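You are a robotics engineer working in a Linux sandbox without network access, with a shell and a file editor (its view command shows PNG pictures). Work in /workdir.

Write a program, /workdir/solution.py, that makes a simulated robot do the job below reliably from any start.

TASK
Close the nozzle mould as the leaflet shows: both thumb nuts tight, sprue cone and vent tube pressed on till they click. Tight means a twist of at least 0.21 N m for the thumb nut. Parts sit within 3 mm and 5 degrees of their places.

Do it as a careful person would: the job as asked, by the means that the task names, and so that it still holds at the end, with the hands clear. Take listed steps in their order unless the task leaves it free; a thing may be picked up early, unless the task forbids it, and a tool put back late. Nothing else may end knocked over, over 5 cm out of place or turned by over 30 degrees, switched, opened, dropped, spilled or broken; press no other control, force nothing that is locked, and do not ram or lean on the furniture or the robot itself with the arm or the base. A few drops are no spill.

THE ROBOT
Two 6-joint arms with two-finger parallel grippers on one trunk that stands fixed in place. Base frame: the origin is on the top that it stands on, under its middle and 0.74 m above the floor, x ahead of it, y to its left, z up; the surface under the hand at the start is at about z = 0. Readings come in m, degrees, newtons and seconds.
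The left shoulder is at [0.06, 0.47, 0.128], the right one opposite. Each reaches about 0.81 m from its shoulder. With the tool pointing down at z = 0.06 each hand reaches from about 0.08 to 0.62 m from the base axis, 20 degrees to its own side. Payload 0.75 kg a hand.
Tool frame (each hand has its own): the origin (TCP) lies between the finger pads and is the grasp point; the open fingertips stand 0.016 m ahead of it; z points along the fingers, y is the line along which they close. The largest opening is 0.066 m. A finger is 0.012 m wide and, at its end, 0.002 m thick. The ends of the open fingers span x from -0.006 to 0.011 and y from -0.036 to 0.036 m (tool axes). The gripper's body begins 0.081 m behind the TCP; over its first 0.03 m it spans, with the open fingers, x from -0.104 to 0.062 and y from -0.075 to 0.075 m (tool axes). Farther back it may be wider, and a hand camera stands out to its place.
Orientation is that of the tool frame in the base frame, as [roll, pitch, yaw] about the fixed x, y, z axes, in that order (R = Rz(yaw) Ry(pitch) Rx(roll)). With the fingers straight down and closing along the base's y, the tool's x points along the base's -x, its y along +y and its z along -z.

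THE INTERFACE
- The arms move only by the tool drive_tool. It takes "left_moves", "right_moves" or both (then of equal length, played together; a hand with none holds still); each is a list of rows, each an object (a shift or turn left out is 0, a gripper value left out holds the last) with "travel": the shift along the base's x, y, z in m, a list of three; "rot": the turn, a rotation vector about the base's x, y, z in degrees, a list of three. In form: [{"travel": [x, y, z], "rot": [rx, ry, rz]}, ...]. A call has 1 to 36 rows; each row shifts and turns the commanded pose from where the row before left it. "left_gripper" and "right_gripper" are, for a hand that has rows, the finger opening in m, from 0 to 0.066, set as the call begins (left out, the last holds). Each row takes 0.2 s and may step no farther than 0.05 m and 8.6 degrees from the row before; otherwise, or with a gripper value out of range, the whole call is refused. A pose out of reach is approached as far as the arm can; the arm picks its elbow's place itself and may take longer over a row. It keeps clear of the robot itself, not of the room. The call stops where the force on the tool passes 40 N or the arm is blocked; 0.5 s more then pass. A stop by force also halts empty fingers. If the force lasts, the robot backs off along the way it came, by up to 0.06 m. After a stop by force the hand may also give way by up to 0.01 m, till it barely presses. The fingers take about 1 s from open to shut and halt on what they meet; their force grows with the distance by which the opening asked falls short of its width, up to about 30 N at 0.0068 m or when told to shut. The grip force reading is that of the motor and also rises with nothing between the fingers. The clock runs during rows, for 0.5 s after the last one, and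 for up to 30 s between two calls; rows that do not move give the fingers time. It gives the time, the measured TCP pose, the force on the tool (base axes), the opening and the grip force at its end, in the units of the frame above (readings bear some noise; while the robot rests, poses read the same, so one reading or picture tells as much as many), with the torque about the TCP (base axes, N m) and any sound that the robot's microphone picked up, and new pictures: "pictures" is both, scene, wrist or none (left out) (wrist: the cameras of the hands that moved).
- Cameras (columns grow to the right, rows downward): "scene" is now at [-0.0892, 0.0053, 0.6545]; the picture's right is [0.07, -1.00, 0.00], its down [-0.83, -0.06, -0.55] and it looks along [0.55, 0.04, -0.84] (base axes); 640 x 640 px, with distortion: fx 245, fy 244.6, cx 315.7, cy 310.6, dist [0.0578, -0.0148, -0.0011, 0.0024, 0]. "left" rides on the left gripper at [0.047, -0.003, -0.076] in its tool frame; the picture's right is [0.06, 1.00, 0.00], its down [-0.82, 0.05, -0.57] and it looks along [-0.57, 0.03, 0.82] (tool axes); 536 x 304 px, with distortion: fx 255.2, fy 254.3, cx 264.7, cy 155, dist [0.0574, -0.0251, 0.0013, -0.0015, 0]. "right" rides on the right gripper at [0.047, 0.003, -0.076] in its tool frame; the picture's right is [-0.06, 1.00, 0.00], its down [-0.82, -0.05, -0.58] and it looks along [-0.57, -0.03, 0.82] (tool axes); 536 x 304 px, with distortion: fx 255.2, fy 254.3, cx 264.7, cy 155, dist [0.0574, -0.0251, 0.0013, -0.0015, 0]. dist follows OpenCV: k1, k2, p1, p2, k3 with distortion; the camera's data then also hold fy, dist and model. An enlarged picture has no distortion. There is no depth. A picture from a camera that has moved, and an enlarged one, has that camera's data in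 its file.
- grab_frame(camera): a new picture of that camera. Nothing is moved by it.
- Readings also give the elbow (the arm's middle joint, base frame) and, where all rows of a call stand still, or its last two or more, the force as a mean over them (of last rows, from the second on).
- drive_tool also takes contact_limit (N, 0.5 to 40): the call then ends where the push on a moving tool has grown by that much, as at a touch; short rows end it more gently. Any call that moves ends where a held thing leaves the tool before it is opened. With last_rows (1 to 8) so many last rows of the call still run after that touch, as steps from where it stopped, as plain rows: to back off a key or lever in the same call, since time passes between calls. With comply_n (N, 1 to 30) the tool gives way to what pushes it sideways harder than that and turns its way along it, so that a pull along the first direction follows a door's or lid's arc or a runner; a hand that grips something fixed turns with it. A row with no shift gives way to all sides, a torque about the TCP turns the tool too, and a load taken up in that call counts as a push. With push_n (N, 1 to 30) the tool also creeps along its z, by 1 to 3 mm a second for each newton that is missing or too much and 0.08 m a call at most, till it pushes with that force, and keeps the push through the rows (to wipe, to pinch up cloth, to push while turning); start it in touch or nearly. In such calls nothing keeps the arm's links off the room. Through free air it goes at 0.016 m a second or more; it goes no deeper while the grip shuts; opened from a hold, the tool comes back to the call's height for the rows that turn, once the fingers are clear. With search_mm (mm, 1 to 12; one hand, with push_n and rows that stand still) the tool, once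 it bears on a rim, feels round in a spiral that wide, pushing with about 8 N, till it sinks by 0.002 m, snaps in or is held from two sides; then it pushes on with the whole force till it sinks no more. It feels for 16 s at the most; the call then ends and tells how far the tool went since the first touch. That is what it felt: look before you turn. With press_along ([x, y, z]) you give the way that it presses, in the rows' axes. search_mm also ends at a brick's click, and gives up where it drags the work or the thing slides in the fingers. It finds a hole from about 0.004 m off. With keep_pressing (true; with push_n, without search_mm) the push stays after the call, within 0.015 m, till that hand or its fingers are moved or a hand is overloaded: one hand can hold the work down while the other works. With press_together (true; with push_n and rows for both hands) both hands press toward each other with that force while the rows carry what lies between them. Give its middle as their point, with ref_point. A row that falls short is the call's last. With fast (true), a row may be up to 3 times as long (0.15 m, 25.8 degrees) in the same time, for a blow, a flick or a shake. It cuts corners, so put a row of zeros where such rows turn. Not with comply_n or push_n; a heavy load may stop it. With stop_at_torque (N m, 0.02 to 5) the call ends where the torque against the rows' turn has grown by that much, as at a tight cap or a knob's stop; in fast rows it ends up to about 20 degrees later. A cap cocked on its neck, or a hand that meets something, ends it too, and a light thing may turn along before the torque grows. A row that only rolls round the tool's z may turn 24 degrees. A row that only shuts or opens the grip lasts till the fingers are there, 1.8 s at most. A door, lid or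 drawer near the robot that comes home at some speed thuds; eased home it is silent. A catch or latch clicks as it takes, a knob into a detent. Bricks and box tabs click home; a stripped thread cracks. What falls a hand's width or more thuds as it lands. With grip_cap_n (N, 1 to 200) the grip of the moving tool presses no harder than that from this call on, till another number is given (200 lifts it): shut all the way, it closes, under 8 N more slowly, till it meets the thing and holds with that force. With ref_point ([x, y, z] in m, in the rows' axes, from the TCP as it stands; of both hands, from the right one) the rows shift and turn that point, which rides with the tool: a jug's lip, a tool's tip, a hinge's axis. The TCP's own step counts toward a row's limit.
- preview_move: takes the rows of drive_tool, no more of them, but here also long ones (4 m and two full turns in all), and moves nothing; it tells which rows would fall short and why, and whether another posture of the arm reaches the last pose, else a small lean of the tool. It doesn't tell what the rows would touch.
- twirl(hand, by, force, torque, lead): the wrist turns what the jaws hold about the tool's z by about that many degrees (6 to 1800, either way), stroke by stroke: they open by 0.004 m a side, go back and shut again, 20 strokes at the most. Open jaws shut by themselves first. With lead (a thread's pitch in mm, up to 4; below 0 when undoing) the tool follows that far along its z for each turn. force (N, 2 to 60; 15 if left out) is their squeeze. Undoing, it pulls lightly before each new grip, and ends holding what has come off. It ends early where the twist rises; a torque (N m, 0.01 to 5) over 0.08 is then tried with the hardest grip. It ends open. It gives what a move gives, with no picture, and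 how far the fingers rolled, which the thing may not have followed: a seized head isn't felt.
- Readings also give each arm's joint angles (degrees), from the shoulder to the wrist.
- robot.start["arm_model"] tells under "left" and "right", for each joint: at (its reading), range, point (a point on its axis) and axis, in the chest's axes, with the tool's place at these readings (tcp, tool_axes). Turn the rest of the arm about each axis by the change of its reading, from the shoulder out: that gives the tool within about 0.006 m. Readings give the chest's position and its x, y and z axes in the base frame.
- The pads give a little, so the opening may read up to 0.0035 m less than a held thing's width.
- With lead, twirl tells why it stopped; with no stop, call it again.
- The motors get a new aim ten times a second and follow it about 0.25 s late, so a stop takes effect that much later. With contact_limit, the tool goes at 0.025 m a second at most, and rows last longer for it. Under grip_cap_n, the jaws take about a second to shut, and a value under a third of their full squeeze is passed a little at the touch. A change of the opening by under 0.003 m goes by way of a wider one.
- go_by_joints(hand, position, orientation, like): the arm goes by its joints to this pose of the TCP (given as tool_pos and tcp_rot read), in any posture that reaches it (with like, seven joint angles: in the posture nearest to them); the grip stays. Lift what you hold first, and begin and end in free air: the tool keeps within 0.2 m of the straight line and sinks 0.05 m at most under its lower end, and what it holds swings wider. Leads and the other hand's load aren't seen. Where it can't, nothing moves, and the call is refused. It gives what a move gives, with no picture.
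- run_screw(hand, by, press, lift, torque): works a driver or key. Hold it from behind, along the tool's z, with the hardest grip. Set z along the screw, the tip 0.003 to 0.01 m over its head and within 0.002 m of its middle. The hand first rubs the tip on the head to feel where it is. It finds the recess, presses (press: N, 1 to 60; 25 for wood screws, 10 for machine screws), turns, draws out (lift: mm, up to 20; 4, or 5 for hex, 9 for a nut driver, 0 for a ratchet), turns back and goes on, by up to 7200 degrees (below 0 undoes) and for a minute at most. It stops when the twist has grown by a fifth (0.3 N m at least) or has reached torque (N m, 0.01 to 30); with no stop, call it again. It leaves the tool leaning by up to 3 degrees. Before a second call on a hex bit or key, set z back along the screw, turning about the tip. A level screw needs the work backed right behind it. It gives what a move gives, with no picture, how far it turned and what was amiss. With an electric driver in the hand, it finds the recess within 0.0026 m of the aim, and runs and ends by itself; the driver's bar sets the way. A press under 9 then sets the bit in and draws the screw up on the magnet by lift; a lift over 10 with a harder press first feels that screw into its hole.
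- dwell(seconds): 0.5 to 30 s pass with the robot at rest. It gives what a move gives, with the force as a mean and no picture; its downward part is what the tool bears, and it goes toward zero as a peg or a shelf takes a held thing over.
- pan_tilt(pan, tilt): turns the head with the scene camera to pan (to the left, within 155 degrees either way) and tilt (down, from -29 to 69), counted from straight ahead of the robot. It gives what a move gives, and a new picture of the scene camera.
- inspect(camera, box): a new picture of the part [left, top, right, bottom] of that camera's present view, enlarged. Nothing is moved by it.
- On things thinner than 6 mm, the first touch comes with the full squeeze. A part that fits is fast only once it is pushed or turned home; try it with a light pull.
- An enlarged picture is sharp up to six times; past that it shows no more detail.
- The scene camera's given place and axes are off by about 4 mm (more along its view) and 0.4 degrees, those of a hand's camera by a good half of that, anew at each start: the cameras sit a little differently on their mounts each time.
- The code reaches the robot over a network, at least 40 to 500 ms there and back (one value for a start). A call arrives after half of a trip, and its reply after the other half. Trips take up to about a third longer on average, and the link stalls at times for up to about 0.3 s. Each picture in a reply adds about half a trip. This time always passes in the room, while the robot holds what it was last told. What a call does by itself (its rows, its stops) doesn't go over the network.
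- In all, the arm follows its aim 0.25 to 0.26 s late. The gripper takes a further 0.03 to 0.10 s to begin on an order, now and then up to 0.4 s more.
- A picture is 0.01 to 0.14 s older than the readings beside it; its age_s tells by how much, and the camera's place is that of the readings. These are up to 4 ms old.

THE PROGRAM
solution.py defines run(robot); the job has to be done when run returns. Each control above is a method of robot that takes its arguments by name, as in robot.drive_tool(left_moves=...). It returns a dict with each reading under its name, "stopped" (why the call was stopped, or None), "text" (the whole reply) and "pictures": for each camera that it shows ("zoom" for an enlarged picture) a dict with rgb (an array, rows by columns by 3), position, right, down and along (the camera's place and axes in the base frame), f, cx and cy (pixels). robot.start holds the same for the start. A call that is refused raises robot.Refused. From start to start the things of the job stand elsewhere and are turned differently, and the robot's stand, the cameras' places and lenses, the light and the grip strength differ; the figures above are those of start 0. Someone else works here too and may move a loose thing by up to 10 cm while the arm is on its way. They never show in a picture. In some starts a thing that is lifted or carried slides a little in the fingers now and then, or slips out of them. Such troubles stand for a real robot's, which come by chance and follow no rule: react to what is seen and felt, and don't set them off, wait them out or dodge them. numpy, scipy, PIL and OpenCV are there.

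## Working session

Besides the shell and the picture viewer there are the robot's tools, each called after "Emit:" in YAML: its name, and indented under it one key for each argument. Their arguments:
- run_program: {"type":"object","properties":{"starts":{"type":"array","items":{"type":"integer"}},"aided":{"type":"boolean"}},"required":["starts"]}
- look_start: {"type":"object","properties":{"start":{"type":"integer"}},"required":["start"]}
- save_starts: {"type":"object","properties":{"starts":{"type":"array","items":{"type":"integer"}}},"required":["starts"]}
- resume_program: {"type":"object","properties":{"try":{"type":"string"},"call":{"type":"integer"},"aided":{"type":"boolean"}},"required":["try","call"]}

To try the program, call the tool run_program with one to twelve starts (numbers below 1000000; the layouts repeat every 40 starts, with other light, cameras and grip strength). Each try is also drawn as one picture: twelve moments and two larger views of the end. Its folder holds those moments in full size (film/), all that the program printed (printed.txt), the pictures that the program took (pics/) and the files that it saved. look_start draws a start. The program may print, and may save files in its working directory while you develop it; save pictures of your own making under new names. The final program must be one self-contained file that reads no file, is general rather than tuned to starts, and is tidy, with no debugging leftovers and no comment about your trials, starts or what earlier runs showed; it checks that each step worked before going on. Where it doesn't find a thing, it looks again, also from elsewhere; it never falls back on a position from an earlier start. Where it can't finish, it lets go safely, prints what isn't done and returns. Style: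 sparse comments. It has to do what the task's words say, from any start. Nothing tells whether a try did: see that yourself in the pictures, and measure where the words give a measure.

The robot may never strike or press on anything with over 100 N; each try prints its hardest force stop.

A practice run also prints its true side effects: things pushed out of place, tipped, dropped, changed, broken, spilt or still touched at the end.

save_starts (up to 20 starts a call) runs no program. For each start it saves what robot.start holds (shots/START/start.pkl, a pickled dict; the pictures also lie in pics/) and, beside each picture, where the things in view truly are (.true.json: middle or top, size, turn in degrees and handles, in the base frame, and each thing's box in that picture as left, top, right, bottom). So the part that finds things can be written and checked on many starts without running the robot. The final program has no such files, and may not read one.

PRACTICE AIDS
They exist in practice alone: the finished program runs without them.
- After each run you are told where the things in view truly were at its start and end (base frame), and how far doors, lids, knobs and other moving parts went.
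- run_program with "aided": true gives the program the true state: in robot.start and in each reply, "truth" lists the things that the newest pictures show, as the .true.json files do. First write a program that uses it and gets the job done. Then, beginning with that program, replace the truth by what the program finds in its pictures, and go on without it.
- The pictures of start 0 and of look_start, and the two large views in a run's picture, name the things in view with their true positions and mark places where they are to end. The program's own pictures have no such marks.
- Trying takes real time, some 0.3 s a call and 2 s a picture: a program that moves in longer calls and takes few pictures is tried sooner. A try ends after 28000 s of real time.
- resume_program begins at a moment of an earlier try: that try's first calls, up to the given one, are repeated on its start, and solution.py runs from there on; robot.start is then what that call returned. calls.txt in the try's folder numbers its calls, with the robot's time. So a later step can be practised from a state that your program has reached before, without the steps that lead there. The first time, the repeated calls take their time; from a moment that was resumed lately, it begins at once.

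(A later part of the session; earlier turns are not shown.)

```bash
mkdir -p /workdir/src && cd /workdir && cat > src/a_head.py <<'EOF'
"""Closes the nozzle mould: core, halves, clips, lid, thumb nuts, sprue cone, vent tube."""
import cv2
import numpy as np
from scipy.spatial import ConvexHull

MM = 1e-3
DEG = np.pi / 180
X, Y, Z = np.eye(3)


# ---------------------------------------------------------------- poses

def rot(v):
    return cv2.Rodrigues(np.asarray(v, float))[0]


def rotvec(R):
    v = np.array([R[2, 1] - R[1, 2], R[0, 2] - R[2, 0], R[1, 0] - R[0, 1]]) / 2
    s, c = np.linalg.norm(v), (np.trace(R[:3, :3]) - 1) / 2
    if c < -0.99:
        return cv2.Rodrigues(np.ascontiguousarray(R[:3, :3]))[0].ravel()
    return v if s < 1e-9 else v / s * np.arctan2(s, c)


def pose(p=(0, 0, 0), R=None):
    T = np.eye(4)
    T[:3, 3] = p
    if R is not None:
        T[:3, :3] = R
    return T


def upright(x, y, z=0.0, yaw=0.0):
    return pose((x, y, z), rot(Z * yaw))


def inv(T):
    return pose(-T[:3, :3].T @ T[:3, 3], T[:3, :3].T)


def apply(T, p):
    return np.asarray(p, float) @ T[:3, :3].T + T[:3, 3]


def nudged(T, d):
    return pose(T[:3, 3] + d[:3], rot(d[3:]) @ T[:3, :3])


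def shifted(T, v):
    return pose(T[:3, 3] + v, T[:3, :3])


def gap(A, B):
    """The shift and turn that lead from pose B to pose A."""
    return np.concatenate([A[:3, 3] - B[:3, 3], rotvec(A[:3, :3] @ B[:3, :3].T)])


def yaw_of(T):
    return np.arctan2(T[1, 0] - T[0, 1], T[0, 0] + T[1, 1])


def tilt_of(T):
    return np.arccos(np.clip(T[2, 2], -1, 1))


def wrap(a, period=2 * np.pi):
    return (a + period / 2) % period - period / 2


def norm(v):
    return np.linalg.norm(v, axis=-1)


def unit(v):
    v = np.asarray(v, float)
    return v / np.maximum(norm(v), 1e-12)[..., None]


def pointing_down(heading):
    """Tool axes with the fingers down and the hand camera looking along the heading."""
    return rot(Z * heading) @ np.diag([-1.0, 1.0, -1.0])
EOF
cat > src/b_kin.py <<'EOF'


# ---------------------------------------------------------------- kinematics

class Linkage:
    """Waist, shoulder, elbow and a spherical wrist; all angles are zero with the arm straight up."""

    def __init__(self, model, chest):
        use = [0, 1, 3, 4, 5, 6]
        point = np.array(model["point"])[use] + chest
        axis = np.array(model["axis"])[use]
        tcp = np.array(model["tcp"]) + chest
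        R = np.array(model["tool_axes"]).T
        self.shoulder = point[1]
        self.upper, self.fore, self.hand = norm(point[2] - point[1]), norm(point[4] - point[2]), norm(tcp - point[4])
        if R[:, 2] @ unit(tcp - point[4]) < R.T[:, 2] @ unit(tcp - point[4]):
            R = R.T
        self.limits = np.tile([-np.pi, np.pi], (6, 1))
        q = self.solve(pose(tcp, R), margin=0)
        self.sign = np.sign((self.frames(q)[1] * axis).sum(1))
        self.zero = q - self.sign * np.array(model["at"])[use] * DEG
        self.limits = np.sort(self.zero[:, None] + self.sign[:, None] * np.array(model["range"])[use] * DEG)

    def frames(self, q):
        """Points on the joint axes, the axes, and the tool's pose."""
        R0 = rot(Z * q[0])
        R1 = R0 @ rot(Y * q[1])
        R2 = R1 @ rot(Y * q[2])
        R3 = R2 @ rot(Z * q[3])
        R4 = R3 @ rot(Y * q[4])
        elbow = self.shoulder + R1[:, 2] * self.upper
        wrist = elbow + R2[:, 2] * self.fore
        points = np.array([self.shoulder, self.shoulder, elbow, wrist, wrist, wrist])
        axes = np.array([Z, R0[:, 1], R0[:, 1], R2[:, 2], R3[:, 1], R4[:, 2]])
        return points, axes, pose(wrist + R4[:, 2] * self.hand, R4 @ rot(Z * q[5]))

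    def tool(self, q):
        return self.frames(q)[2]

    def jacobian(self, q):
        points, axes, T = self.frames(q)
        return np.vstack([np.cross(axes, T[:3, 3] - points).T, axes.T])

    def solve(self, T, margin=3 * DEG):
        """Elbow-up joint angles for a tool pose, or None."""
        w = T[:3, 3] - T[:3, 2] * self.hand - self.shoulder
        c = (w @ w - self.upper ** 2 - self.fore ** 2) / (2 * self.upper * self.fore)
        if abs(c) > 1:
            return None
        waist, elbow = np.arctan2(w[1], w[0]), np.arccos(c)
        shoulder = (np.arctan2(np.hypot(w[0], w[1]), w[2])
                    - np.arctan2(self.fore * np.sin(elbow), self.upper + self.fore * c))
        M = (rot(Z * waist) @ rot(Y * (shoulder + elbow))).T @ T[:3, :3]
        q = np.array([waist, shoulder, elbow, np.arctan2(M[1, 2], M[0, 2]),
                      np.arccos(np.clip(M[2, 2], -1, 1)), np.arctan2(M[2, 1], -M[2, 0])])
        if np.any(q < self.limits[:, 0] + margin) or np.any(q > self.limits[:, 1] - margin):
            return None
        return q
EOF
cat > /tmp/t.py <<'EOF'
exec(open('/workdir/src/a_head.py').read()+open('/workdir/src/b_kin.py').read())
import pickle
from scipy.spatial.transform import Rotation as Ro
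np.set_printoptions(precision=4,suppress=True,linewidth=200)
for s in range(40):
    d=pickle.load(open(f'/workdir/shots/{s}/start.pkl','rb'))
    out=[]
    for h in ('left','right'):
        L=Linkage(d['arm_model'][h],np.array(d['chest position']))
        if s<2: print(L.shoulder,L.upper,L.fore,L.hand,L.sign,L.zero/DEG,(L.limits/DEG).ravel())
        R=Ro.from_euler('xyz',d[h+'_tcp_rot'],degrees=True).as_matrix()
        M=np.array(d['arm_model'][h]['tool_axes'])
        out+=[d[h+'_tool_pos'],d[h+'_tcp_rot']]
        if s<3: print(abs(R-M).max(),abs(R-M.T).max())
    c=d['pictures']['scene']
    if s%2 or s<6: print(s,*out,c['position'],c['f'],d['pictures']['left']['f'],d['head pan, tilt'],d['chest position'],d['pictures']['left']['rgb'].shape)
EOF
python3 /tmp/t.py
```

```text
[0.06   0.4698 0.1279] 0.3059336365946052 0.2999499458242992 0.19973464897207993 [-1.  1.  1. -1.  1. -1.] [ -0.0103  11.2159 -11.2138   0.032   -0.0335  -0.0475] [-175.0103  174.9897  -92.7841   81.2159   -9.2138  166.7862 -174.968   175.032  -105.0335  125.9665 -175.0475  174.9525]
0.02087178411624579 0.000480031767340525
[ 0.06   -0.4702  0.1279] 0.30584455201948585 0.30003403140310597 0.1997221319733995 [1. 1. 1. 1. 1. 1.] [  0.0037  11.2271 -11.2323  -0.0375  -0.0216   0.0459] [-174.9963  175.0037  -92.7729   81.2271   -9.2323  166.7677 -175.0375  174.9625 -105.0216  125.9784 -174.9541  175.0459]
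0.020171784116245792 0.0007735325518541235
0 [0.3366, 0.1033, 0.2125] [179.1, -0.6, 179.6] [0.3175, -0.1537, 0.2492] [-179.4, -0.6, -179.7] [-0.0892  0.0053  0.6545] 245.0 255.2 [4.3, 56.7] [0.0, -0.0002, 0.1279] (304, 536, 3)
[0.0602 0.47   0.1279] 0.305865885642711 0.3000100164994496 0.19972548660599126 [-1.  1.  1. -1.  1. -1.] [ -0.0106  11.2211 -11.2315   0.0366  -0.023   -0.0455] [-175.0106  174.9894  -92.7789   81.2211   -9.2315  166.7685 -174.9634  175.0366 -105.023   125.977  -175.0455  174.9545]
0.017027998616620986 0.0009024182858715958
[ 0.0602 -0.47    0.1279] 0.3058957502156576 0.30000013333330366 0.19971747544969617 [1. 1. 1. 1. 1. 1.] [  0.0105  11.2189 -11.2074  -0.0227  -0.0494   0.0496] [-174.9895  175.0105  -92.7811   81.2189   -9.2074  166.7926 -175.0227  174.9773 -105.0494  125.9506 -174.9504  175.0496]
0.02167178411624579 0.0007284710737463767
1 [0.3488, 0.0523, 0.2126] [179.2, -0.5, 179.6] [0.352, -0.3293, 0.3004] [-179.6, -0.6, 180.0] [-0.0858  0.0013  0.6583] 256.1 255.2 [1.0, 53.6] [0.0002, -0.0, 0.1279] (304, 536, 3)
0.020406891295026867 0.0005068912950268647
0.02137178411624579 0.00048440032099890916
2 [0.3075, 0.1741, 0.2714] [179.3, -0.6, 179.7] [0.3428, -0.0832, 0.245] [-179.1, -0.6, -179.8] [-0.1022  0.0221  0.6454] 325.0 255.2 [20.9, 64.5] [-0.0002, 0.0, 0.1278] (304, 536, 3)
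3 [0.3365, 0.1042, 0.2133] [179.3, -0.5, 179.6] [0.3089, -0.17, 0.2546] [-179.3, -0.5, -179.8] [-0.096   0.0081  0.6478] 327.5 255.2 [7.2, 62.4] [0.0, -0.0001, 0.128] (304, 536, 3)
4 [0.3653, 0.2582, 0.2439] [179.5, -0.6, 179.8] [0.3334, -0.1153, 0.2134] [-179.2, -0.5, -179.8] [-0.0945  0.0222  0.6524] 277.3 255.2 [18.7, 58.3] [0.0001, -0.0001, 0.1279] (304, 536, 3)
5 [0.332, 0.1178, 0.2129] [179.2, -0.6, 179.6] [0.3695, -0.1933, 0.2138] [-179.3, -0.6, -179.8] [-0.1025  0.0136  0.6432] 252.2 255.2 [13.3, 66.7] [-0.0001, -0.0001, 0.1281] (304, 536, 3)
7 [0.3271, 0.1298, 0.2136] [179.3, -0.5, 179.6] [0.327, -0.1326, 0.267] [-179.4, -0.4, -179.8] [-0.0885  0.0154  0.657 ] 253.1 255.2 [12.2, 54.7] [-0.0001, 0.0001, 0.128] (304, 536, 3)
9 [0.3312, 0.1196, 0.213] [179.3, -0.6, 179.6] [0.319, -0.1508, 0.2549] [-179.4, -0.5, -179.7] [-0.0948  0.0136  0.6498] 305.2 255.2 [11.7, 60.6] [0.0, -0.0001, 0.1281] (304, 536, 3)
11 [0.3406, 0.0894, 0.213] [179.2, -0.5, 179.7] [0.3018, -0.1828, 0.2426] [-179.3, -0.6, -179.8] [-0.0913  0.0098  0.6528] 296.1 255.2 [8.0, 58.1] [-0.0, 0.0001, 0.1279] (304, 536, 3)
13 [0.3752, 0.1812, 0.2134] [179.3, -0.7, 179.7] [0.3283, -0.1291, 0.2137] [-179.3, -0.5, -179.8] [-0.0905 -0.0006  0.6529] 248.0 255.2 [-0.5, 58.0] [0.0, -0.0, 0.128] (304, 536, 3)
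15 [0.2878, 0.0136, 0.2123] [179.1, -0.5, 179.7] [0.339, -0.2444, 0.2596] [-179.4, -0.6, -179.9] [-0.0912  0.0066  0.6524] 291.1 255.2 [5.4, 58.4] [-0.0001, -0.0001, 0.1278] (304, 536, 3)
17 [0.3415, 0.0886, 0.2401] [179.2, -0.6, 179.7] [0.3105, -0.1684, 0.2523] [-179.4, -0.5, -179.7] [-0.0814  0.0199  0.6682] 261.7 255.2 [14.2, 46.4] [0.0, -0.0002, 0.1278] (304, 536, 3)
19 [0.3439, 0.0783, 0.2127] [179.2, -0.5, 179.7] [0.3405, -0.2413, 0.2606] [-179.4, -0.7, -179.8] [-0.0921  0.0123  0.6523] 265.4 255.2 [10.2, 58.5] [0.0001, -0.0001, 0.128] (304, 536, 3)
21 [0.3372, 0.1008, 0.2128] [179.3, -0.5, 179.6] [0.2981, -0.1891, 0.2622] [-179.4, -0.5, -179.8] [-0.0868  0.0186  0.66  ] 316.6 255.2 [14.3, 52.4] [-0.0, 0.0, 0.1279] (304, 536, 3)
23 [0.3394, 0.0933, 0.2129] [179.2, -0.6, 179.6] [0.295, -0.1949, 0.2703] [-179.4, -0.6, -179.8] [-0.0879  0.0184  0.6586] 250.5 255.2 [14.3, 53.5] [-0.0, 0.0001, 0.128] (304, 536, 3)
25 [0.396, 0.4711, 0.2402] [180.0, -0.8, -179.9] [0.3205, -0.4462, 0.2457] [-180.0, -0.6, -179.9] [-0.0935  0.0032  0.6498] 331.1 255.2 [2.8, 60.6] [-0.0001, 0.0, 0.1282] (304, 536, 3)
27 [0.3505, 0.0342, 0.2119] [179.1, -0.5, 179.6] [0.3123, -0.2783, 0.2937] [-179.5, -0.6, -180.0] [-0.0897  0.0037  0.6538] 319.1 255.2 [3.0, 57.2] [-0.0001, 0.0001, 0.128] (304, 536, 3)
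29 [0.3468, 0.0636, 0.2361] [179.2, -0.6, 179.6] [0.3208, -0.2682, 0.3028] [-179.4, -0.6, -179.9] [-0.0877  0.0193  0.659 ] 255.9 255.2 [14.9, 53.1] [0.0001, 0.0, 0.128] (304, 536, 3)
31 [0.351, 0.036, 0.2124] [179.2, -0.5, 179.7] [0.3126, -0.2775, 0.3272] [-179.6, -0.6, -179.9] [-0.0903  0.0107  0.6539] 258.3 255.2 [8.7, 57.1] [-0.0001, -0.0001, 0.1279] (304, 536, 3)
33 [0.3411, 0.0892, 0.2126] [179.2, -0.6, 179.7] [0.3054, -0.1762, 0.2501] [-179.5, -0.4, -179.8] [-0.1003  0.0102  0.6443] 273.7 255.2 [9.7, 65.5] [0.0, 0.0001, 0.1281] (304, 536, 3)
35 [0.3422, 0.0853, 0.2131] [179.3, -0.5, 179.7] [0.3091, -0.1702, 0.2447] [-179.4, -0.5, -179.8] [-0.0987  0.0026  0.6451] 330.0 255.2 [2.3, 64.9] [-0.0001, 0.0, 0.1281] (304, 536, 3)
37 [0.347, 0.0603, 0.2127] [179.2, -0.6, 179.6] [0.3537, -0.2209, 0.2147] [-179.5, -0.5, -179.8] [-0.0945  0.0112  0.6497] 294.1 255.2 [9.7, 60.7] [0.0, 0.0001, 0.128] (304, 536, 3)
39 [0.3445, 0.0754, 0.239] [179.3, -0.7, 179.6] [0.3706, -0.2585, 0.2148] [-179.5, -0.5, -180.0] [-0.1037  0.0061  0.6412] 247.1 255.2 [6.2, 68.6] [-0.0001, -0.0003, 0.1281] (304, 536, 3)
```

```bash
cd /workdir && python3 - <<'EOF'
s=open('src/b_kin.py').read()
s=s.replace("""        if R[:, 2] @ unit(tcp - point[4]) < R.T[:, 2] @ unit(tcp - point[4]):
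            R = R.T
""","")
open('src/b_kin.py','w').write(s)
EOF
mkdir -p dev && cat > dev/rec.py <<'EOF'

import pickle as _pickle
class Rec:
    def __init__(self, robot):
        self._r = robot; self.start = robot.start; self.Refused = robot.Refused
        self._f = open('log.pkl', 'wb'); self.tag = ''; self.n = 0
        self._put('start', {}, robot.start)
    def _put(self, name, kw, r):
        r = dict(r)
        r['pictures'] = {k: {a: (cv2.imencode('.png', b)[1] if a == 'rgb' else b) for a, b in v.items()} for k, v in r.get('pictures', {}).items()}
        _pickle.dump((self.n, name, self.tag, kw, r), self._f); self._f.flush()
    def __getattr__(self, name):
        def call(**kw):
            r = getattr(self._r, name)(**kw)
            self.n += 1
            self._put(name, kw, r)
            return r
        return call
def load_log(path):
    out = []
    with open(path, 'rb') as f:
        while True:
            try: e = _pickle.load(f)
            except EOFError: break
            for v in e[4]['pictures'].values(): v['rgb'] = cv2.imdecode(v['rgb'], 1)
            out.append(e)
    return out
EOF
cat > dev/arm0.py <<'EOF'

def euler(a):
    r,p,y=np.array(a)*DEG
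    return rot(Z*y)@rot(Y*p)@rot(X*r)
def campose(p):
    R=np.array([p['right'],p['down'],p['along']]).T
    u,_,v=np.linalg.svd(R)
    return pose(p['position'],u@v)
class Arm0:
    def __init__(s,robot,side):
        s.robot,s.side=robot,side
        s.L=Linkage(robot.start['arm_model'][side],np.array(robot.start['chest position']))
        s.read(robot.start); s.cmd=s.T.copy()
        s.pic=robot.start['pictures'][side]
        s.mount=inv(s.T)@campose(s.pic)
    def read(s,r):
        s.T=pose(r[s.side+'_tool_pos'],euler(r[s.side+'_tcp_rot'])); s.q=s.L.solve(s.T,-1); s.r=r
    def send(s,poses,grip=None,**kw):
        for i in range(0,len(poses),36):
            rows=[]
            for T in poses[i:i+36]:
                d=gap(T,s.cmd); s.cmd=T
                rows.append({'travel':d[:3].tolist(),'rot':(d[3:]/DEG).tolist()})
            if grip is not None: kw[s.side+'_gripper']=grip
            r=s.robot.drive_tool(**{s.side+'_moves':rows},**kw); s.read(r)
            if r['stopped']: print('STOP',r['stopped']); s.cmd=s.T.copy(); break
        return r
    def line(s,A,B,step=0.03,turn=7):
        d=gap(B,A); n=int(max(norm(d[:3])/step,norm(d[3:])/DEG/turn))+1
        return [nudged(A,d*(i+1)/n) for i in range(n)]
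    def joints(s,A,B):
        a,b=s.L.solve(A,-1),s.L.solve(B,-1)
        n=2
        while True:
            P=[A]+[s.L.tool(a+(b-a)*(i+1)/n) for i in range(n)]
            G=np.array([gap(P[i+1],P[i]) for i in range(n)])
            if norm(G[:,:3]).max()<0.035 and norm(G[:,3:]).max()<8*DEG: return P[1:]
            n+=1
    def go(s,T,high=0.2,**kw):
        def up(T):
            for z in np.linspace(max(high,T[2,3]),T[2,3],8):
                U=T.copy();U[2,3]=z
                if s.L.solve(U) is not None: return U
            return T
        A,B=up(s.cmd),up(T)
        return s.send(s.line(s.cmd,A)+s.joints(A,B)+s.line(B,T)+[T]*2,**kw)
    def view(s,p,heading,elev,dist,off=-8):
        d=np.array([np.cos(heading)*np.cos(elev),np.sin(heading)*np.cos(elev),-np.sin(elev)])
        base=np.arctan2(-s.mount[0,2],s.mount[2,2])+off*DEG
        R=rot(Z*heading)@rot(-Y*(np.pi/2-elev-base))@np.diag([-1.,1,-1])
        c=np.array(p)-d*dist
        return pose(c-R@s.mount[:3,3],R)
    def zoom(s,p,radius):
        C=s.T@s.mount; v=apply(inv(C),p); f=s.pic['f']
        u=v[:2]/v[2]*f+[s.pic['cx'],s.pic['cy']]; h=min(f*radius/v[2],150); w=h*536/304
        u=np.clip(u,[w,h],[536-w,304-h])
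        return s.robot.inspect(camera=s.side,box=[float(u[0]-w),float(u[1]-h),float(u[0]+w),float(u[1]+h)])
EOF
cat > dev/exp1.py <<'EOF'

def run(robot):
    robot=Rec(robot)
    L,R=Arm0(robot,'left'),Arm0(robot,'right')
    th=robot.start['truth']
    R.go(pose([0.25,-0.45,0.25],pointing_down(0)))
    for arm in (L,R):
      for t in th:
        n=t['name']
        if n in('leaflet','casting resin can'): continue
        p=np.array(t['centre'])
        if (p[1]>0)!=(arm is L): continue
        rad=norm(t['size'])/2*0.8+0.012
        if 'plate' in n: p[2]=0.03; rad=0.10
        for hd in range(-170,180,50):
            for el in (88,50,22):
                if el==88 and hd%100!=30: continue
                if 'plate' not in n and 'half' not in n and (hd//50+el//20)%2 and el!=88: continue
                dist=0.25 if el>30 else 0.32
                T=arm.view(p,hd*DEG,el*DEG,dist,off=-8 if el>30 else 10)
                w=T[:3,3]-T[:3,2]*0.2
                if arm.L.solve(T,8*DEG) is None or max(T[0,3],w[0])>0.47 or T[2,3]<0.085 or min(np.hypot(w[0]+.03,w[1]),np.hypot(T[0,3]+.03,T[1,3]))<0.19 or norm((w-arm.L.shoulder)[:2])<0.2 or norm((T[:3,3]-arm.L.shoulder)[:2])<0.22 or arm.L.solve(T)[4]<20*DEG or abs(arm.L.solve(T)[3])>100*DEG: continue
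                robot.tag=(t,hd,el)
                arm.go(T)
                arm.zoom(p,rad)
                print(n,hd,el,robot.n)
      arm.go(pose([0.25,0.45*np.sign(arm.L.shoulder[1]),0.25],pointing_down(0)))
EOF
cat src/a_head.py src/b_kin.py dev/rec.py dev/arm0.py dev/exp1.py > solution.py
```

```text
(no output)
```

Emit:
run_program:
  starts: [13]
  aided: true

```text
start 13: the program ran to its end; ended at 175 s after 151 calls; force stops 2, the hardest at 40 N; side effects: none; picture: runs/005_start13/film.png
truly, at the start (base frame, m): oval core middle [0.223, 0.085, 0.025], turned -30.0 degrees; mould half middle [0.16, 0.208, 0.028], turned 32.0 degrees; flange clip middle [0.286, -0.194, 0.022], turned 26.0 degrees; mould half middle [0.337, 0.303, 0.028], turned 103.0 degrees; flange clip middle [0.255, -0.059, 0.022], turned -1.0 degrees; mould lid middle [0.5, 0.323, 0.01], turned -107.0 degrees; thumb nut middle [0.454, 0.102, 0.008], turned 85.0 degrees; thumb nut middle [0.326, -0.081, 0.008], turned -127.0 degrees; sprue cone middle [0.434, -0.021, 0.019], turned 34.0 degrees; vent tube middle [0.38, -0.331, 0.02], turned 74.0 degrees; mould base plate middle [0.33, 0.1, 0.048], turned -90.0 degrees; leaflet middle [0.601, -0.006, 0.133], turned -92.0 degrees
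truly, at the end (base frame, m): oval core middle [0.223, 0.085, 0.025], turned -30.0 degrees; mould half middle [0.16, 0.208, 0.028], turned 32.0 degrees; flange clip middle [0.286, -0.194, 0.022], turned 26.0 degrees; mould half middle [0.337, 0.303, 0.028], turned 103.0 degrees; flange clip middle [0.255, -0.059, 0.022], turned -1.0 degrees; mould lid middle [0.5, 0.323, 0.01], turned -107.0 degrees; thumb nut middle [0.454, 0.102, 0.008], turned 85.0 degrees; thumb nut middle [0.326, -0.081, 0.008], turned -127.0 degrees; sprue cone middle [0.434, -0.021, 0.019], turned 34.0 degrees; vent tube middle [0.38, -0.331, 0.02], turned 74.0 degrees; mould base plate middle [0.33, 0.1, 0.048], turned -90.0 degrees; leaflet middle [0.601, -0.006, 0.133], turned -92.0 degrees
oval core -170 50 3
oval core -120 22 5
oval core -70 88 7
oval core -70 50 9
oval core 30 88 11
oval core 130 88 14
oval core 130 50 16
mould half -170 88 18
mould half -170 50 20
mould half -170 22 22
mould half -120 50 24
mould half -120 22 26
mould half -70 88 28
mould half -20 50 30
mould half 30 88 32
mould half 130 88 35
mould half -170 88 37
mould half -120 50 39
mould half -70 88 41
mould half -70 50 43
mould half 30 88 45
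mould half 30 50 47
mould half 80 50 49
mould half 80 22 51
mould half 130 88 53
mould lid -70 50 55
mould lid 30 50 57
thumb nut -170 88 59
thumb nut -70 50 61
thumb nut 30 50 63
mould base plate -170 88 65
mould base plate -120 50 67
mould base plate -70 50 69
mould base plate -20 50 71
mould base plate -20 22 73
mould base plate 30 88 75
mould base plate 30 50 77
flange clip -170 88 80
flange clip -170 50 82
flange clip -70 88 85
flange clip -70 50 87
flange clip 30 88 89
flange clip 30 50 91
flange clip 130 88 93
flange clip 130 50 95
flange clip -170 88 97
STOP stopped in row 3 (left hand): the force on the tool passed its limit at 40 N (the readings are from after the stop) (hand on the other arm); the commanded pose is now the measured one
flange clip -170 50 99
STOP stopped in row 20 (right hand): the arm was blocked (hand on the other arm); the commanded pose is now the measured one
flange clip -70 88 101
STOP stopped in row 18 (left hand): the force on the tool passed its limit at 40 N (the readings are from after the stop); the commanded pose is now the measured one
flange clip -70 50 103
flange clip 30 50 105
flange clip 130 88 107
flange clip 130 50 109
thumb nut -170 88 111
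thumb nut -70 88 114
thumb nut -70 50 116
thumb nut 30 50 118
thumb nut 130 88 120
thumb nut 130 50 122
sprue cone -170 88 124
sprue cone -70 88 127
sprue cone -20 22 129
sprue cone 30 50 131
sprue cone 80 22 133
vent tube -170 88 135
vent tube -70 88 138
vent tube -70 50 140
vent tube -20 22 142
vent tube 30 88 144
vent tube 30 50 146
vent tube 80 22 148
vent tube 130 88 150
```

```bash
cd /workdir && cat > dev/lib.py <<'EOF'
import glob,os,sys,json,pickle,time
for _f in sorted(glob.glob('/workdir/src/*.py'))+['/workdir/dev/rec.py']:
    exec(compile(open(_f).read(),_f,'exec'))
np.set_printoptions(precision=4,suppress=True,linewidth=200)
def grid(ims,out,cols=3,scale=1,labels=None):
    h=max(i.shape[0] for i in ims);w=max(i.shape[1] for i in ims)
    rows=(len(ims)+cols-1)//cols
    W=np.zeros((rows*h,cols*w,3),np.uint8)
    for i,m in enumerate(ims):
        y,x=i//cols*h,i%cols*w
        W[y:y+m.shape[0],x:x+m.shape[1]]=m
        if labels: cv2.putText(W,str(labels[i]),(x+4,y+18),0,0.6,(255,255,0),1,cv2.LINE_AA)
    if scale!=1: W=cv2.resize(W,None,fx=scale,fy=scale,interpolation=cv2.INTER_AREA if scale<1 else cv2.INTER_CUBIC)
    cv2.imwrite(out,W[:,:,::-1])
def rundir(n): return glob.glob(f'/workdir/runs/{int(n):03d}_*')[0]
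def getlog(n): return load_log(rundir(n)+'/log.pkl')
EOF
cat > /tmp/t.py <<'EOF'
exec(open('/workdir/dev/lib.py').read())
log=getlog(5)
for n,name,tag,kw,r in log[74:84]+log[96:104]:
    if name=='drive_tool': print(n,[ (k,len(v)) for k,v in kw.items()],r['left_tool_pos'],r['left_joint angles'],r['right_tool_pos'],r['right_joint angles'],r['text'].split('\n')[0][:200])
P=[(n,r['pictures']['zoom']['rgb']) for n,name,tag,kw,r in log if name=='inspect']
grid([p[1] for p in P[:37]],'/tmp/m.png',5,0.72,[p[0] for p in P[:37]])
grid([p[1] for p in P[37:]],'/tmp/m2.png',5,0.72,[p[0] for p in P[37:]])
EOF
python3 /tmp/t.py
```

```text
74 [('left_moves', 17)] [0.2692, 0.0311, 0.2361] [63.7, 43.9, 0.0, 20.5, 2.5, 125.8, -164.7] [0.2501, -0.4488, 0.2554] [5.6, -31.5, 0.0, 113.8, 0.8, 97.8, 5.8] t: 72.4
76 [('left_moves', 11)] [0.269, 0.0318, 0.2362] [63.7, 43.8, 0.0, 20.6, 2.5, 125.9, -164.7] [0.2501, -0.4488, 0.2554] [5.6, -31.5, 0.0, 113.8, 0.8, 97.8, 5.8] t: 73.5
78 [('left_moves', 22)] [0.2686, 0.0327, 0.2377] [63.7, 43.8, 0.0, 20.5, 2.5, 126.2, -164.7] [0.2501, -0.4488, 0.2554] [5.6, -31.5, 0.0, 113.8, 0.8, 97.8, 5.8] t: 74.7
79 [('right_moves', 29)] [0.2684, 0.0333, 0.2401] [63.7, 43.6, 0.0, 20.2, 2.5, 126.3, -164.7] [0.2834, -0.1923, 0.1917] [61.8, -9.5, 0.0, 110.9, -21.1, 65.6, -121.3] t: 81.2
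81 [('right_moves', 11)] [0.2682, 0.0333, 0.2412] [63.7, 43.5, 0.0, 20.2, 2.5, 126.3, -164.7] [0.3824, -0.1747, 0.1554] [39.9, 25.4, 0.0, 69.2, 5.7, 98.3, -149.9] t: 84.3
83 [('right_moves', 36)] [0.268, 0.0335, 0.2433] [63.7, 43.4, 0.0, 20.0, 2.5, 126.4, -164.7] [0.2848, -0.196, 0.2002] [38.2, -6.3, 0.0, 105.8, 23.4, 74.4, 102.9] t: 92.5
96 [('right_moves', 15)] [0.2721, 0.0373, 0.249] [63.1, 43.0, 0.0, 19.4, 2.5, 126.8, -170.3] [0.2999, -0.0901, 0.2477] [68.4, 8.9, 0.0, 79.0, -24.9, 81.3, -113.5] t: 115.4
98 [('right_moves', 10)] [0.2751, 0.0386, 0.2481] [62.8, 42.7, 0.0, 20.1, 2.0, 126.4, -171.1] [0.3047, -0.0904, 0.2481] [67.6, 11.2, 0.0, 75.5, -24.2, 85.0, -116.4] t: 116.9
100 [('right_moves', 36)] [0.3172, 0.0637, 0.2574] [57.1, 42.0, 0.0, 19.2, 1.6, 126.6, -169.0] [0.225, -0.0614, 0.2068] [69.7, 11.2, 0.0, 80.0, -3.7, 81.9, -11.5] t: 121.7
102 [('right_moves', 24)] [0.3327, 0.0697, 0.2492] [55.5, 43.1, 0.0, 19.0, 0.7, 126.3, -165.3] [0.1765, 0.0381, 0.1696] [79.9, 46.1, 0.0, 30.0, -7.8, 111.9, 99.8] t: 126.2
```

View /tmp/m.png

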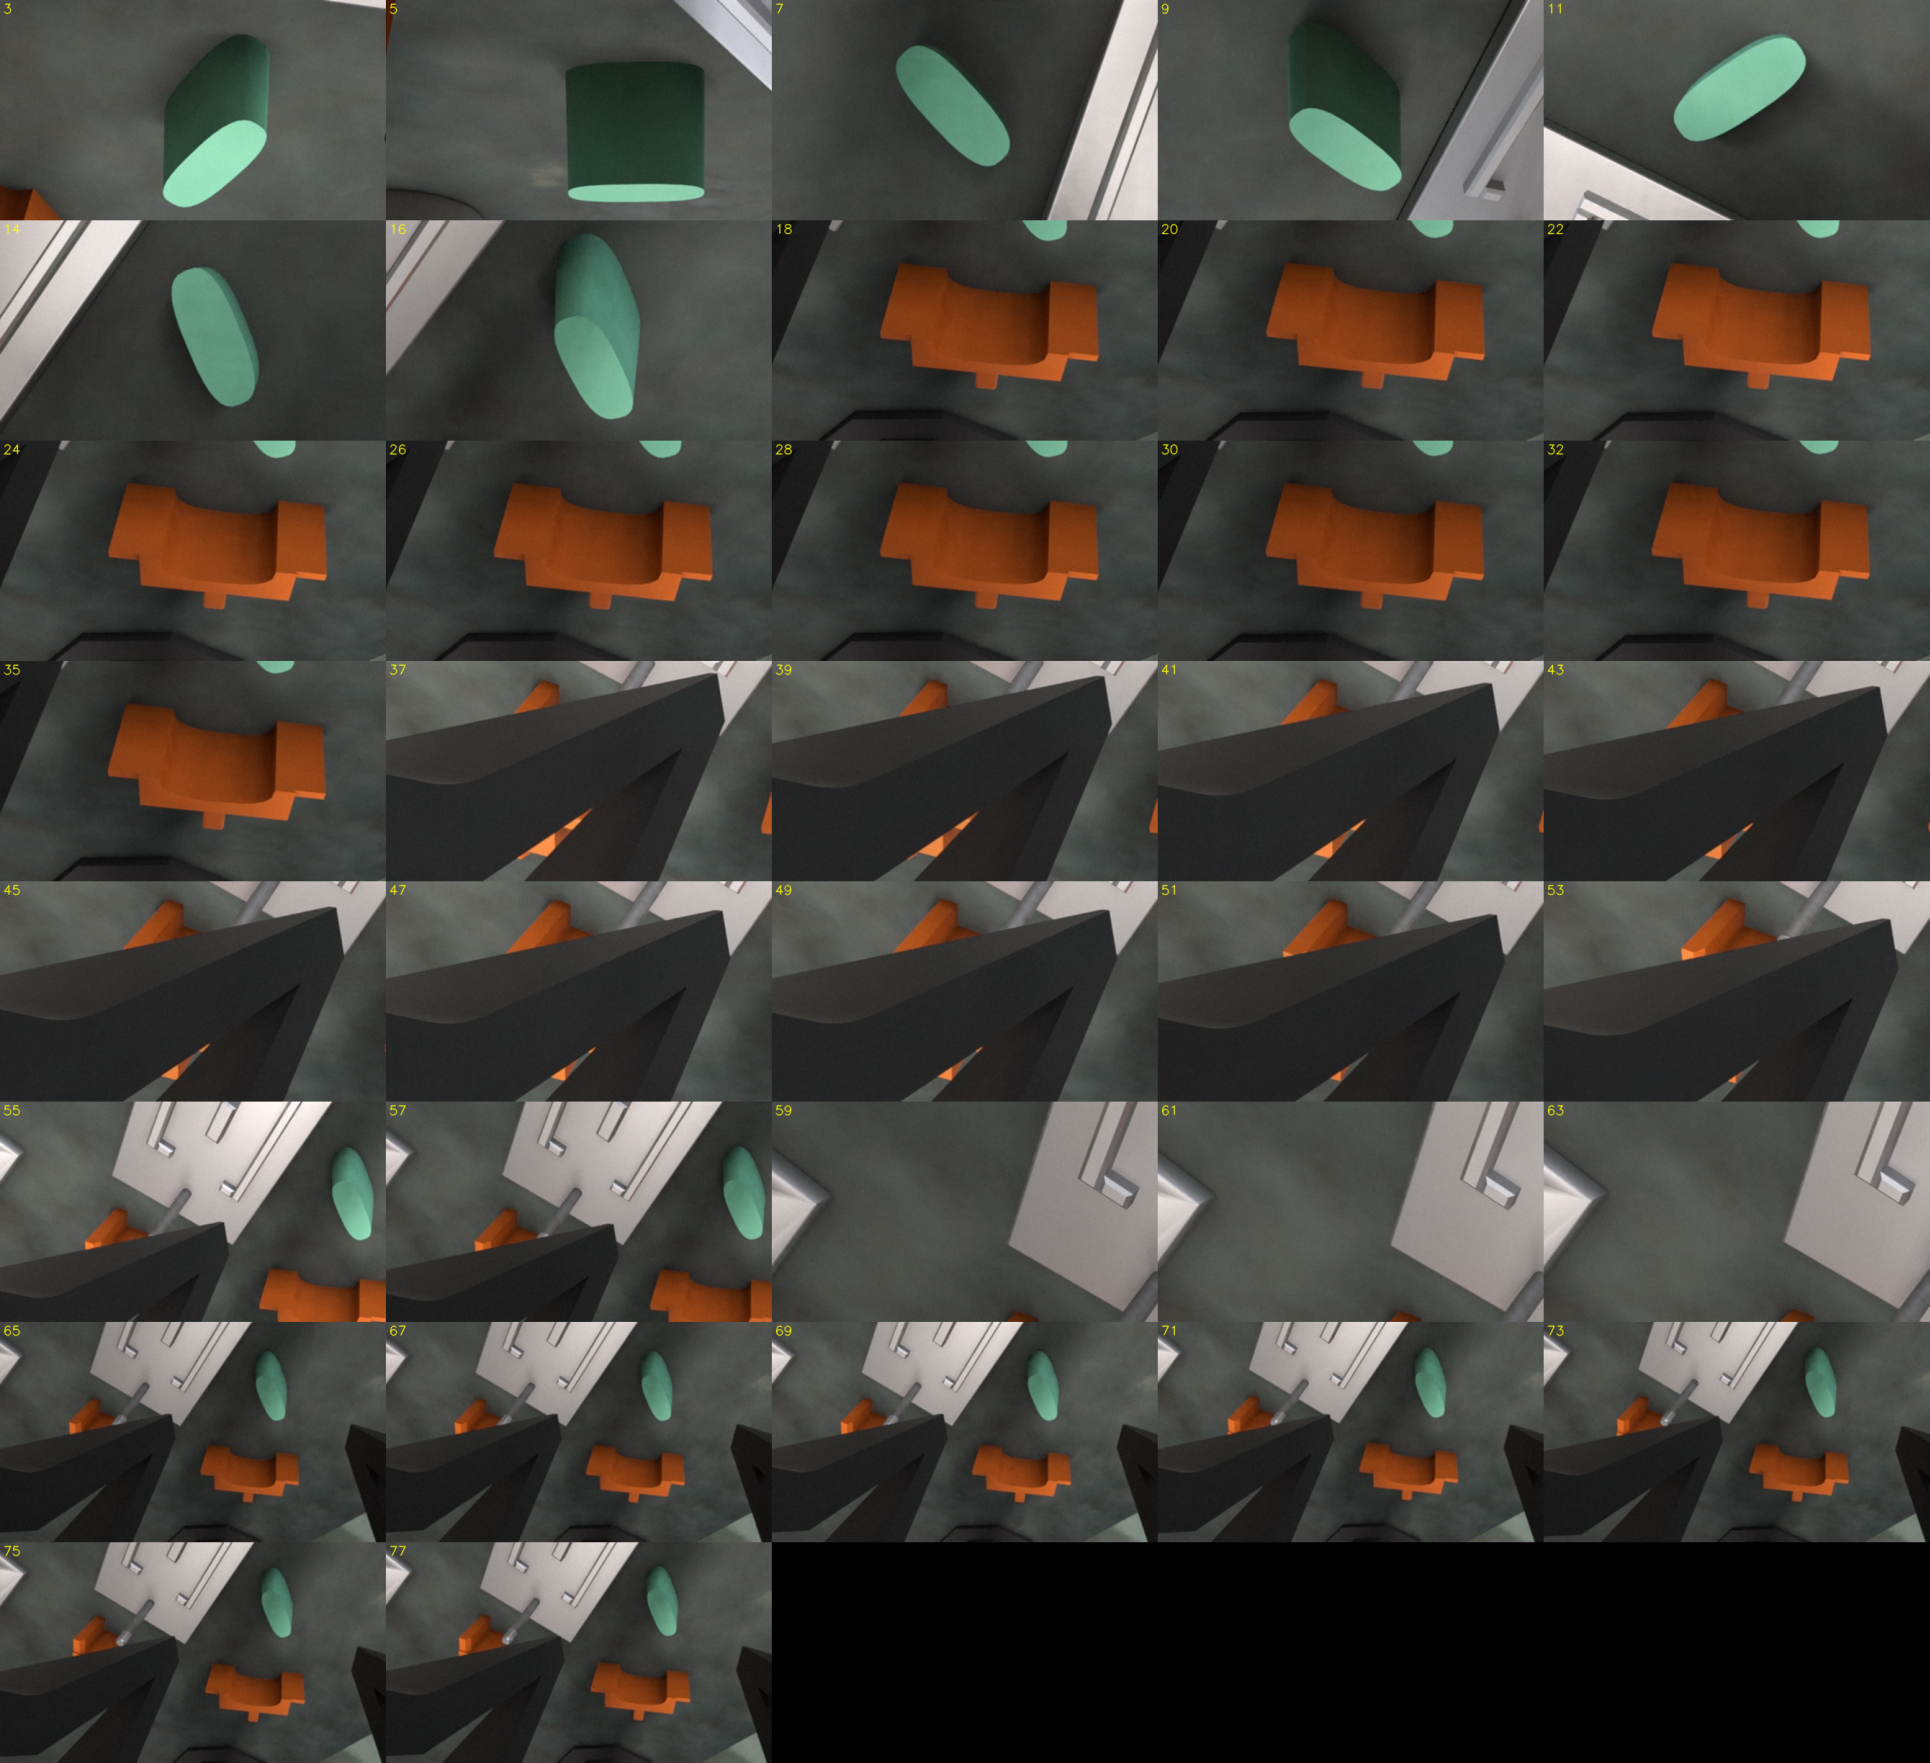

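View /tmp/m2.png

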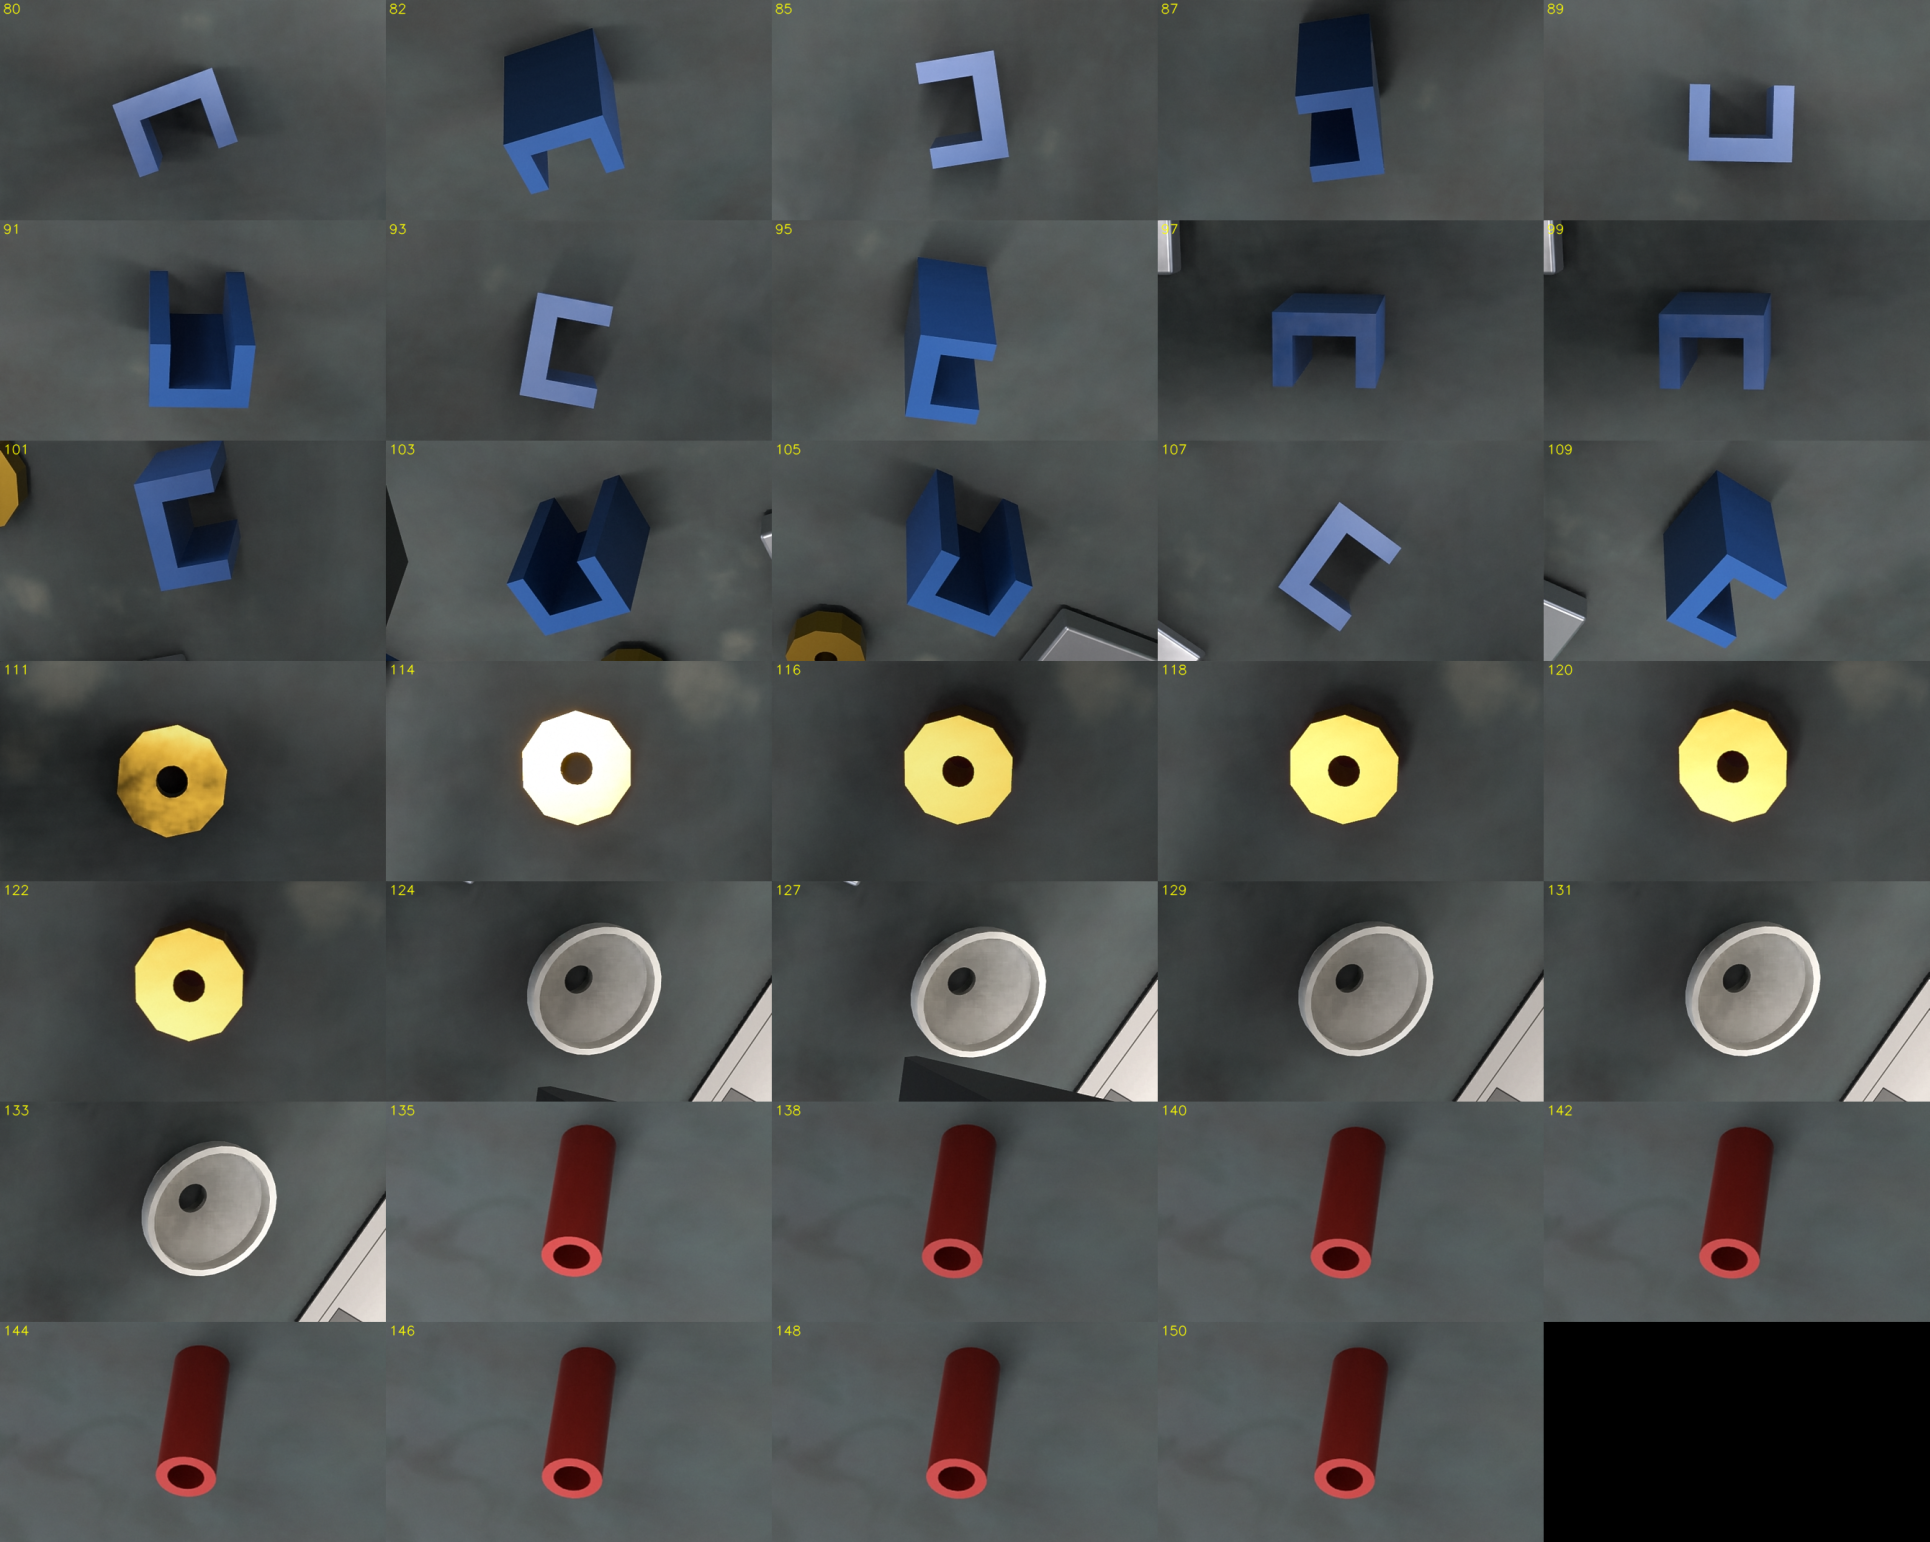

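```bash
cd /workdir && cat > /tmp/t.py <<'EOF'
exec(open('/workdir/dev/lib.py').read())
log=getlog(5)
std=('t:','left_','right_','chest','head','left joints','right joints')
for n,name,tag,kw,r in log:
    if name=='drive_tool':
        ex=[l for l in r['text'].split('\n') if not l.startswith(std)]
        s='left' if 'left_moves' in kw else 'right'
        if n<24 or 108<n<120 or 95<n<104: print(n,r['t'],len(kw[s+'_moves']),r[s+'_joint angles'],ex)
EOF
python3 /tmp/t.py
```

```text
1 4.1 17 [5.7, -31.1, 0.0, 113.5, 0.7, 97.6, 5.9] []
2 10.2 27 [49.8, 24.9, 0.0, 69.4, 11.3, 94.1, -120.2] []
4 14.1 15 [21.4, 3.8, 0.0, 114.0, 24.6, 69.1, -109.2] []
6 18.6 18 [66.9, 30.5, 0.0, 56.3, -0.4, 117.9, -3.7] []
8 21.5 10 [64.3, -13.9, 0.0, 119.4, 2.4, 61.4, -6.9] []
10 26.2 19 [55.5, 10.7, 0.0, 86.8, 24.1, 85.0, 82.6] []
12 34.4 36 [72.1, -1.6, 0.0, 101.0, -10.9, 60.3, -153.7] []
13 35.8 3 [72.2, -1.6, 0.0, 103.2, -11.3, 57.8, -153.5] []
15 38.1 10 [63.7, 53.5, 0.0, 15.6, 2.2, 123.7, -164.8] ['left hand out of reach, approached as far as the arm can: row 7 (row 7: joint 5 at its end (1 is at the shoulder); short by 0.004 m and 2.0 degrees)']
17 39.2 15 [63.7, 53.5, 0.0, 15.6, 2.2, 123.7, -164.8] ['left hand out of reach, approached as far as the arm can: row 1 (row 1: joint 5 at its end (1 is at the shoulder); short by 0.01 m and 0.0 degrees)']
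19 40.3 11 [63.7, 54.1, 0.0, 13.7, 2.3, 125.1, -164.7] ['left hand out of reach, approached as far as the arm can: row 1 (row 1: joint 5 at its end (1 is at the shoulder); short by 0.007 m and 0.0 degrees)']
21 41.4 12 [63.7, 54.3, 0.0, 13.1, 2.3, 125.6, -164.7] ['left hand out of reach, approached as far as the arm can: row 1 (row 1: joint 5 at its end (1 is at the shoulder); short by 0.02 m and 0.0 degrees)']
23 42.5 15 [63.7, 54.9, 0.0, 11.8, 2.3, 126.4, -164.7] ['left hand out of reach, approached as far as the arm can: row 1 (row 1: joint 5 at its end (1 is at the shoulder); short by 0.023 m and 0.0 degrees)']
96 115.4 15 [68.4, 8.9, 0.0, 79.0, -24.9, 81.3, -113.5] []
98 116.9 10 [67.6, 11.2, 0.0, 75.5, -24.2, 85.0, -116.4] ['right hand out of reach, approached as far as the arm can: row 3 (row 3: the arm would meet the other arm; short by 0.013 m and 4.0 degrees)', 'stops so far: 1, the hardest at 40 N', 'stopped in row 3 (left hand): the force on the tool passed its limit at 40 N (the readings are from after the stop) (hand on the other arm); the commanded pose is now the measured one']
100 121.7 36 [69.7, 11.2, 0.0, 80.0, -3.7, 81.9, -11.5] ['stops so far: 2, the hardest at 40 N', 'stopped in row 20 (right hand): the arm was blocked (hand on the other arm); the commanded pose is now the measured one']
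102 126.2 24 [79.9, 46.1, 0.0, 30.0, -7.8, 111.9, 99.8] ['stops so far: 3, the hardest at 40 N', 'stopped in row 18 (left hand): the force on the tool passed its limit at 40 N (the readings are from after the stop); the commanded pose is now the measured one']
110 141.2 15 [64.6, 14.0, 0.0, 84.6, -23.0, 71.0, -119.2] ['stops so far: 3, the hardest at 40 N']
112 149.4 36 [46.5, 12.7, 0.0, 85.7, 22.8, 70.4, 111.7] ['stops so far: 3, the hardest at 40 N']
113 150.5 2 [46.4, 12.7, 0.0, 85.9, 22.9, 70.2, 111.7] ['stops so far: 3, the hardest at 40 N']
115 152.4 10 [56.4, 32.8, 0.0, 50.0, 5.4, 95.8, 123.9] ['right hand out of reach, approached as far as the arm can: row 5 (row 5: the arm would meet the other arm; short by 0.017 m and 6.0 degrees)', 'stops so far: 3, the hardest at 40 N']
117 153.5 19 [56.4, 33.2, 0.0, 49.1, 5.3, 96.7, 124.0] ['right hand out of reach, approached as far as the arm can: row 1 (row 1: the arm would meet the other arm; short by 0.006 m and 0.0 degrees)', 'stops so far: 3, the hardest at 40 N']
119 155.1 20 [56.1, 43.9, 0.0, 17.7, 5.6, 117.4, 126.7] ['right hand out of reach, approached as far as the arm can: row 3 (row 3: the arm is stretched; short by 0.003 m and 0.0 degrees)', 'stops so far: 3, the hardest at 40 N']
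```

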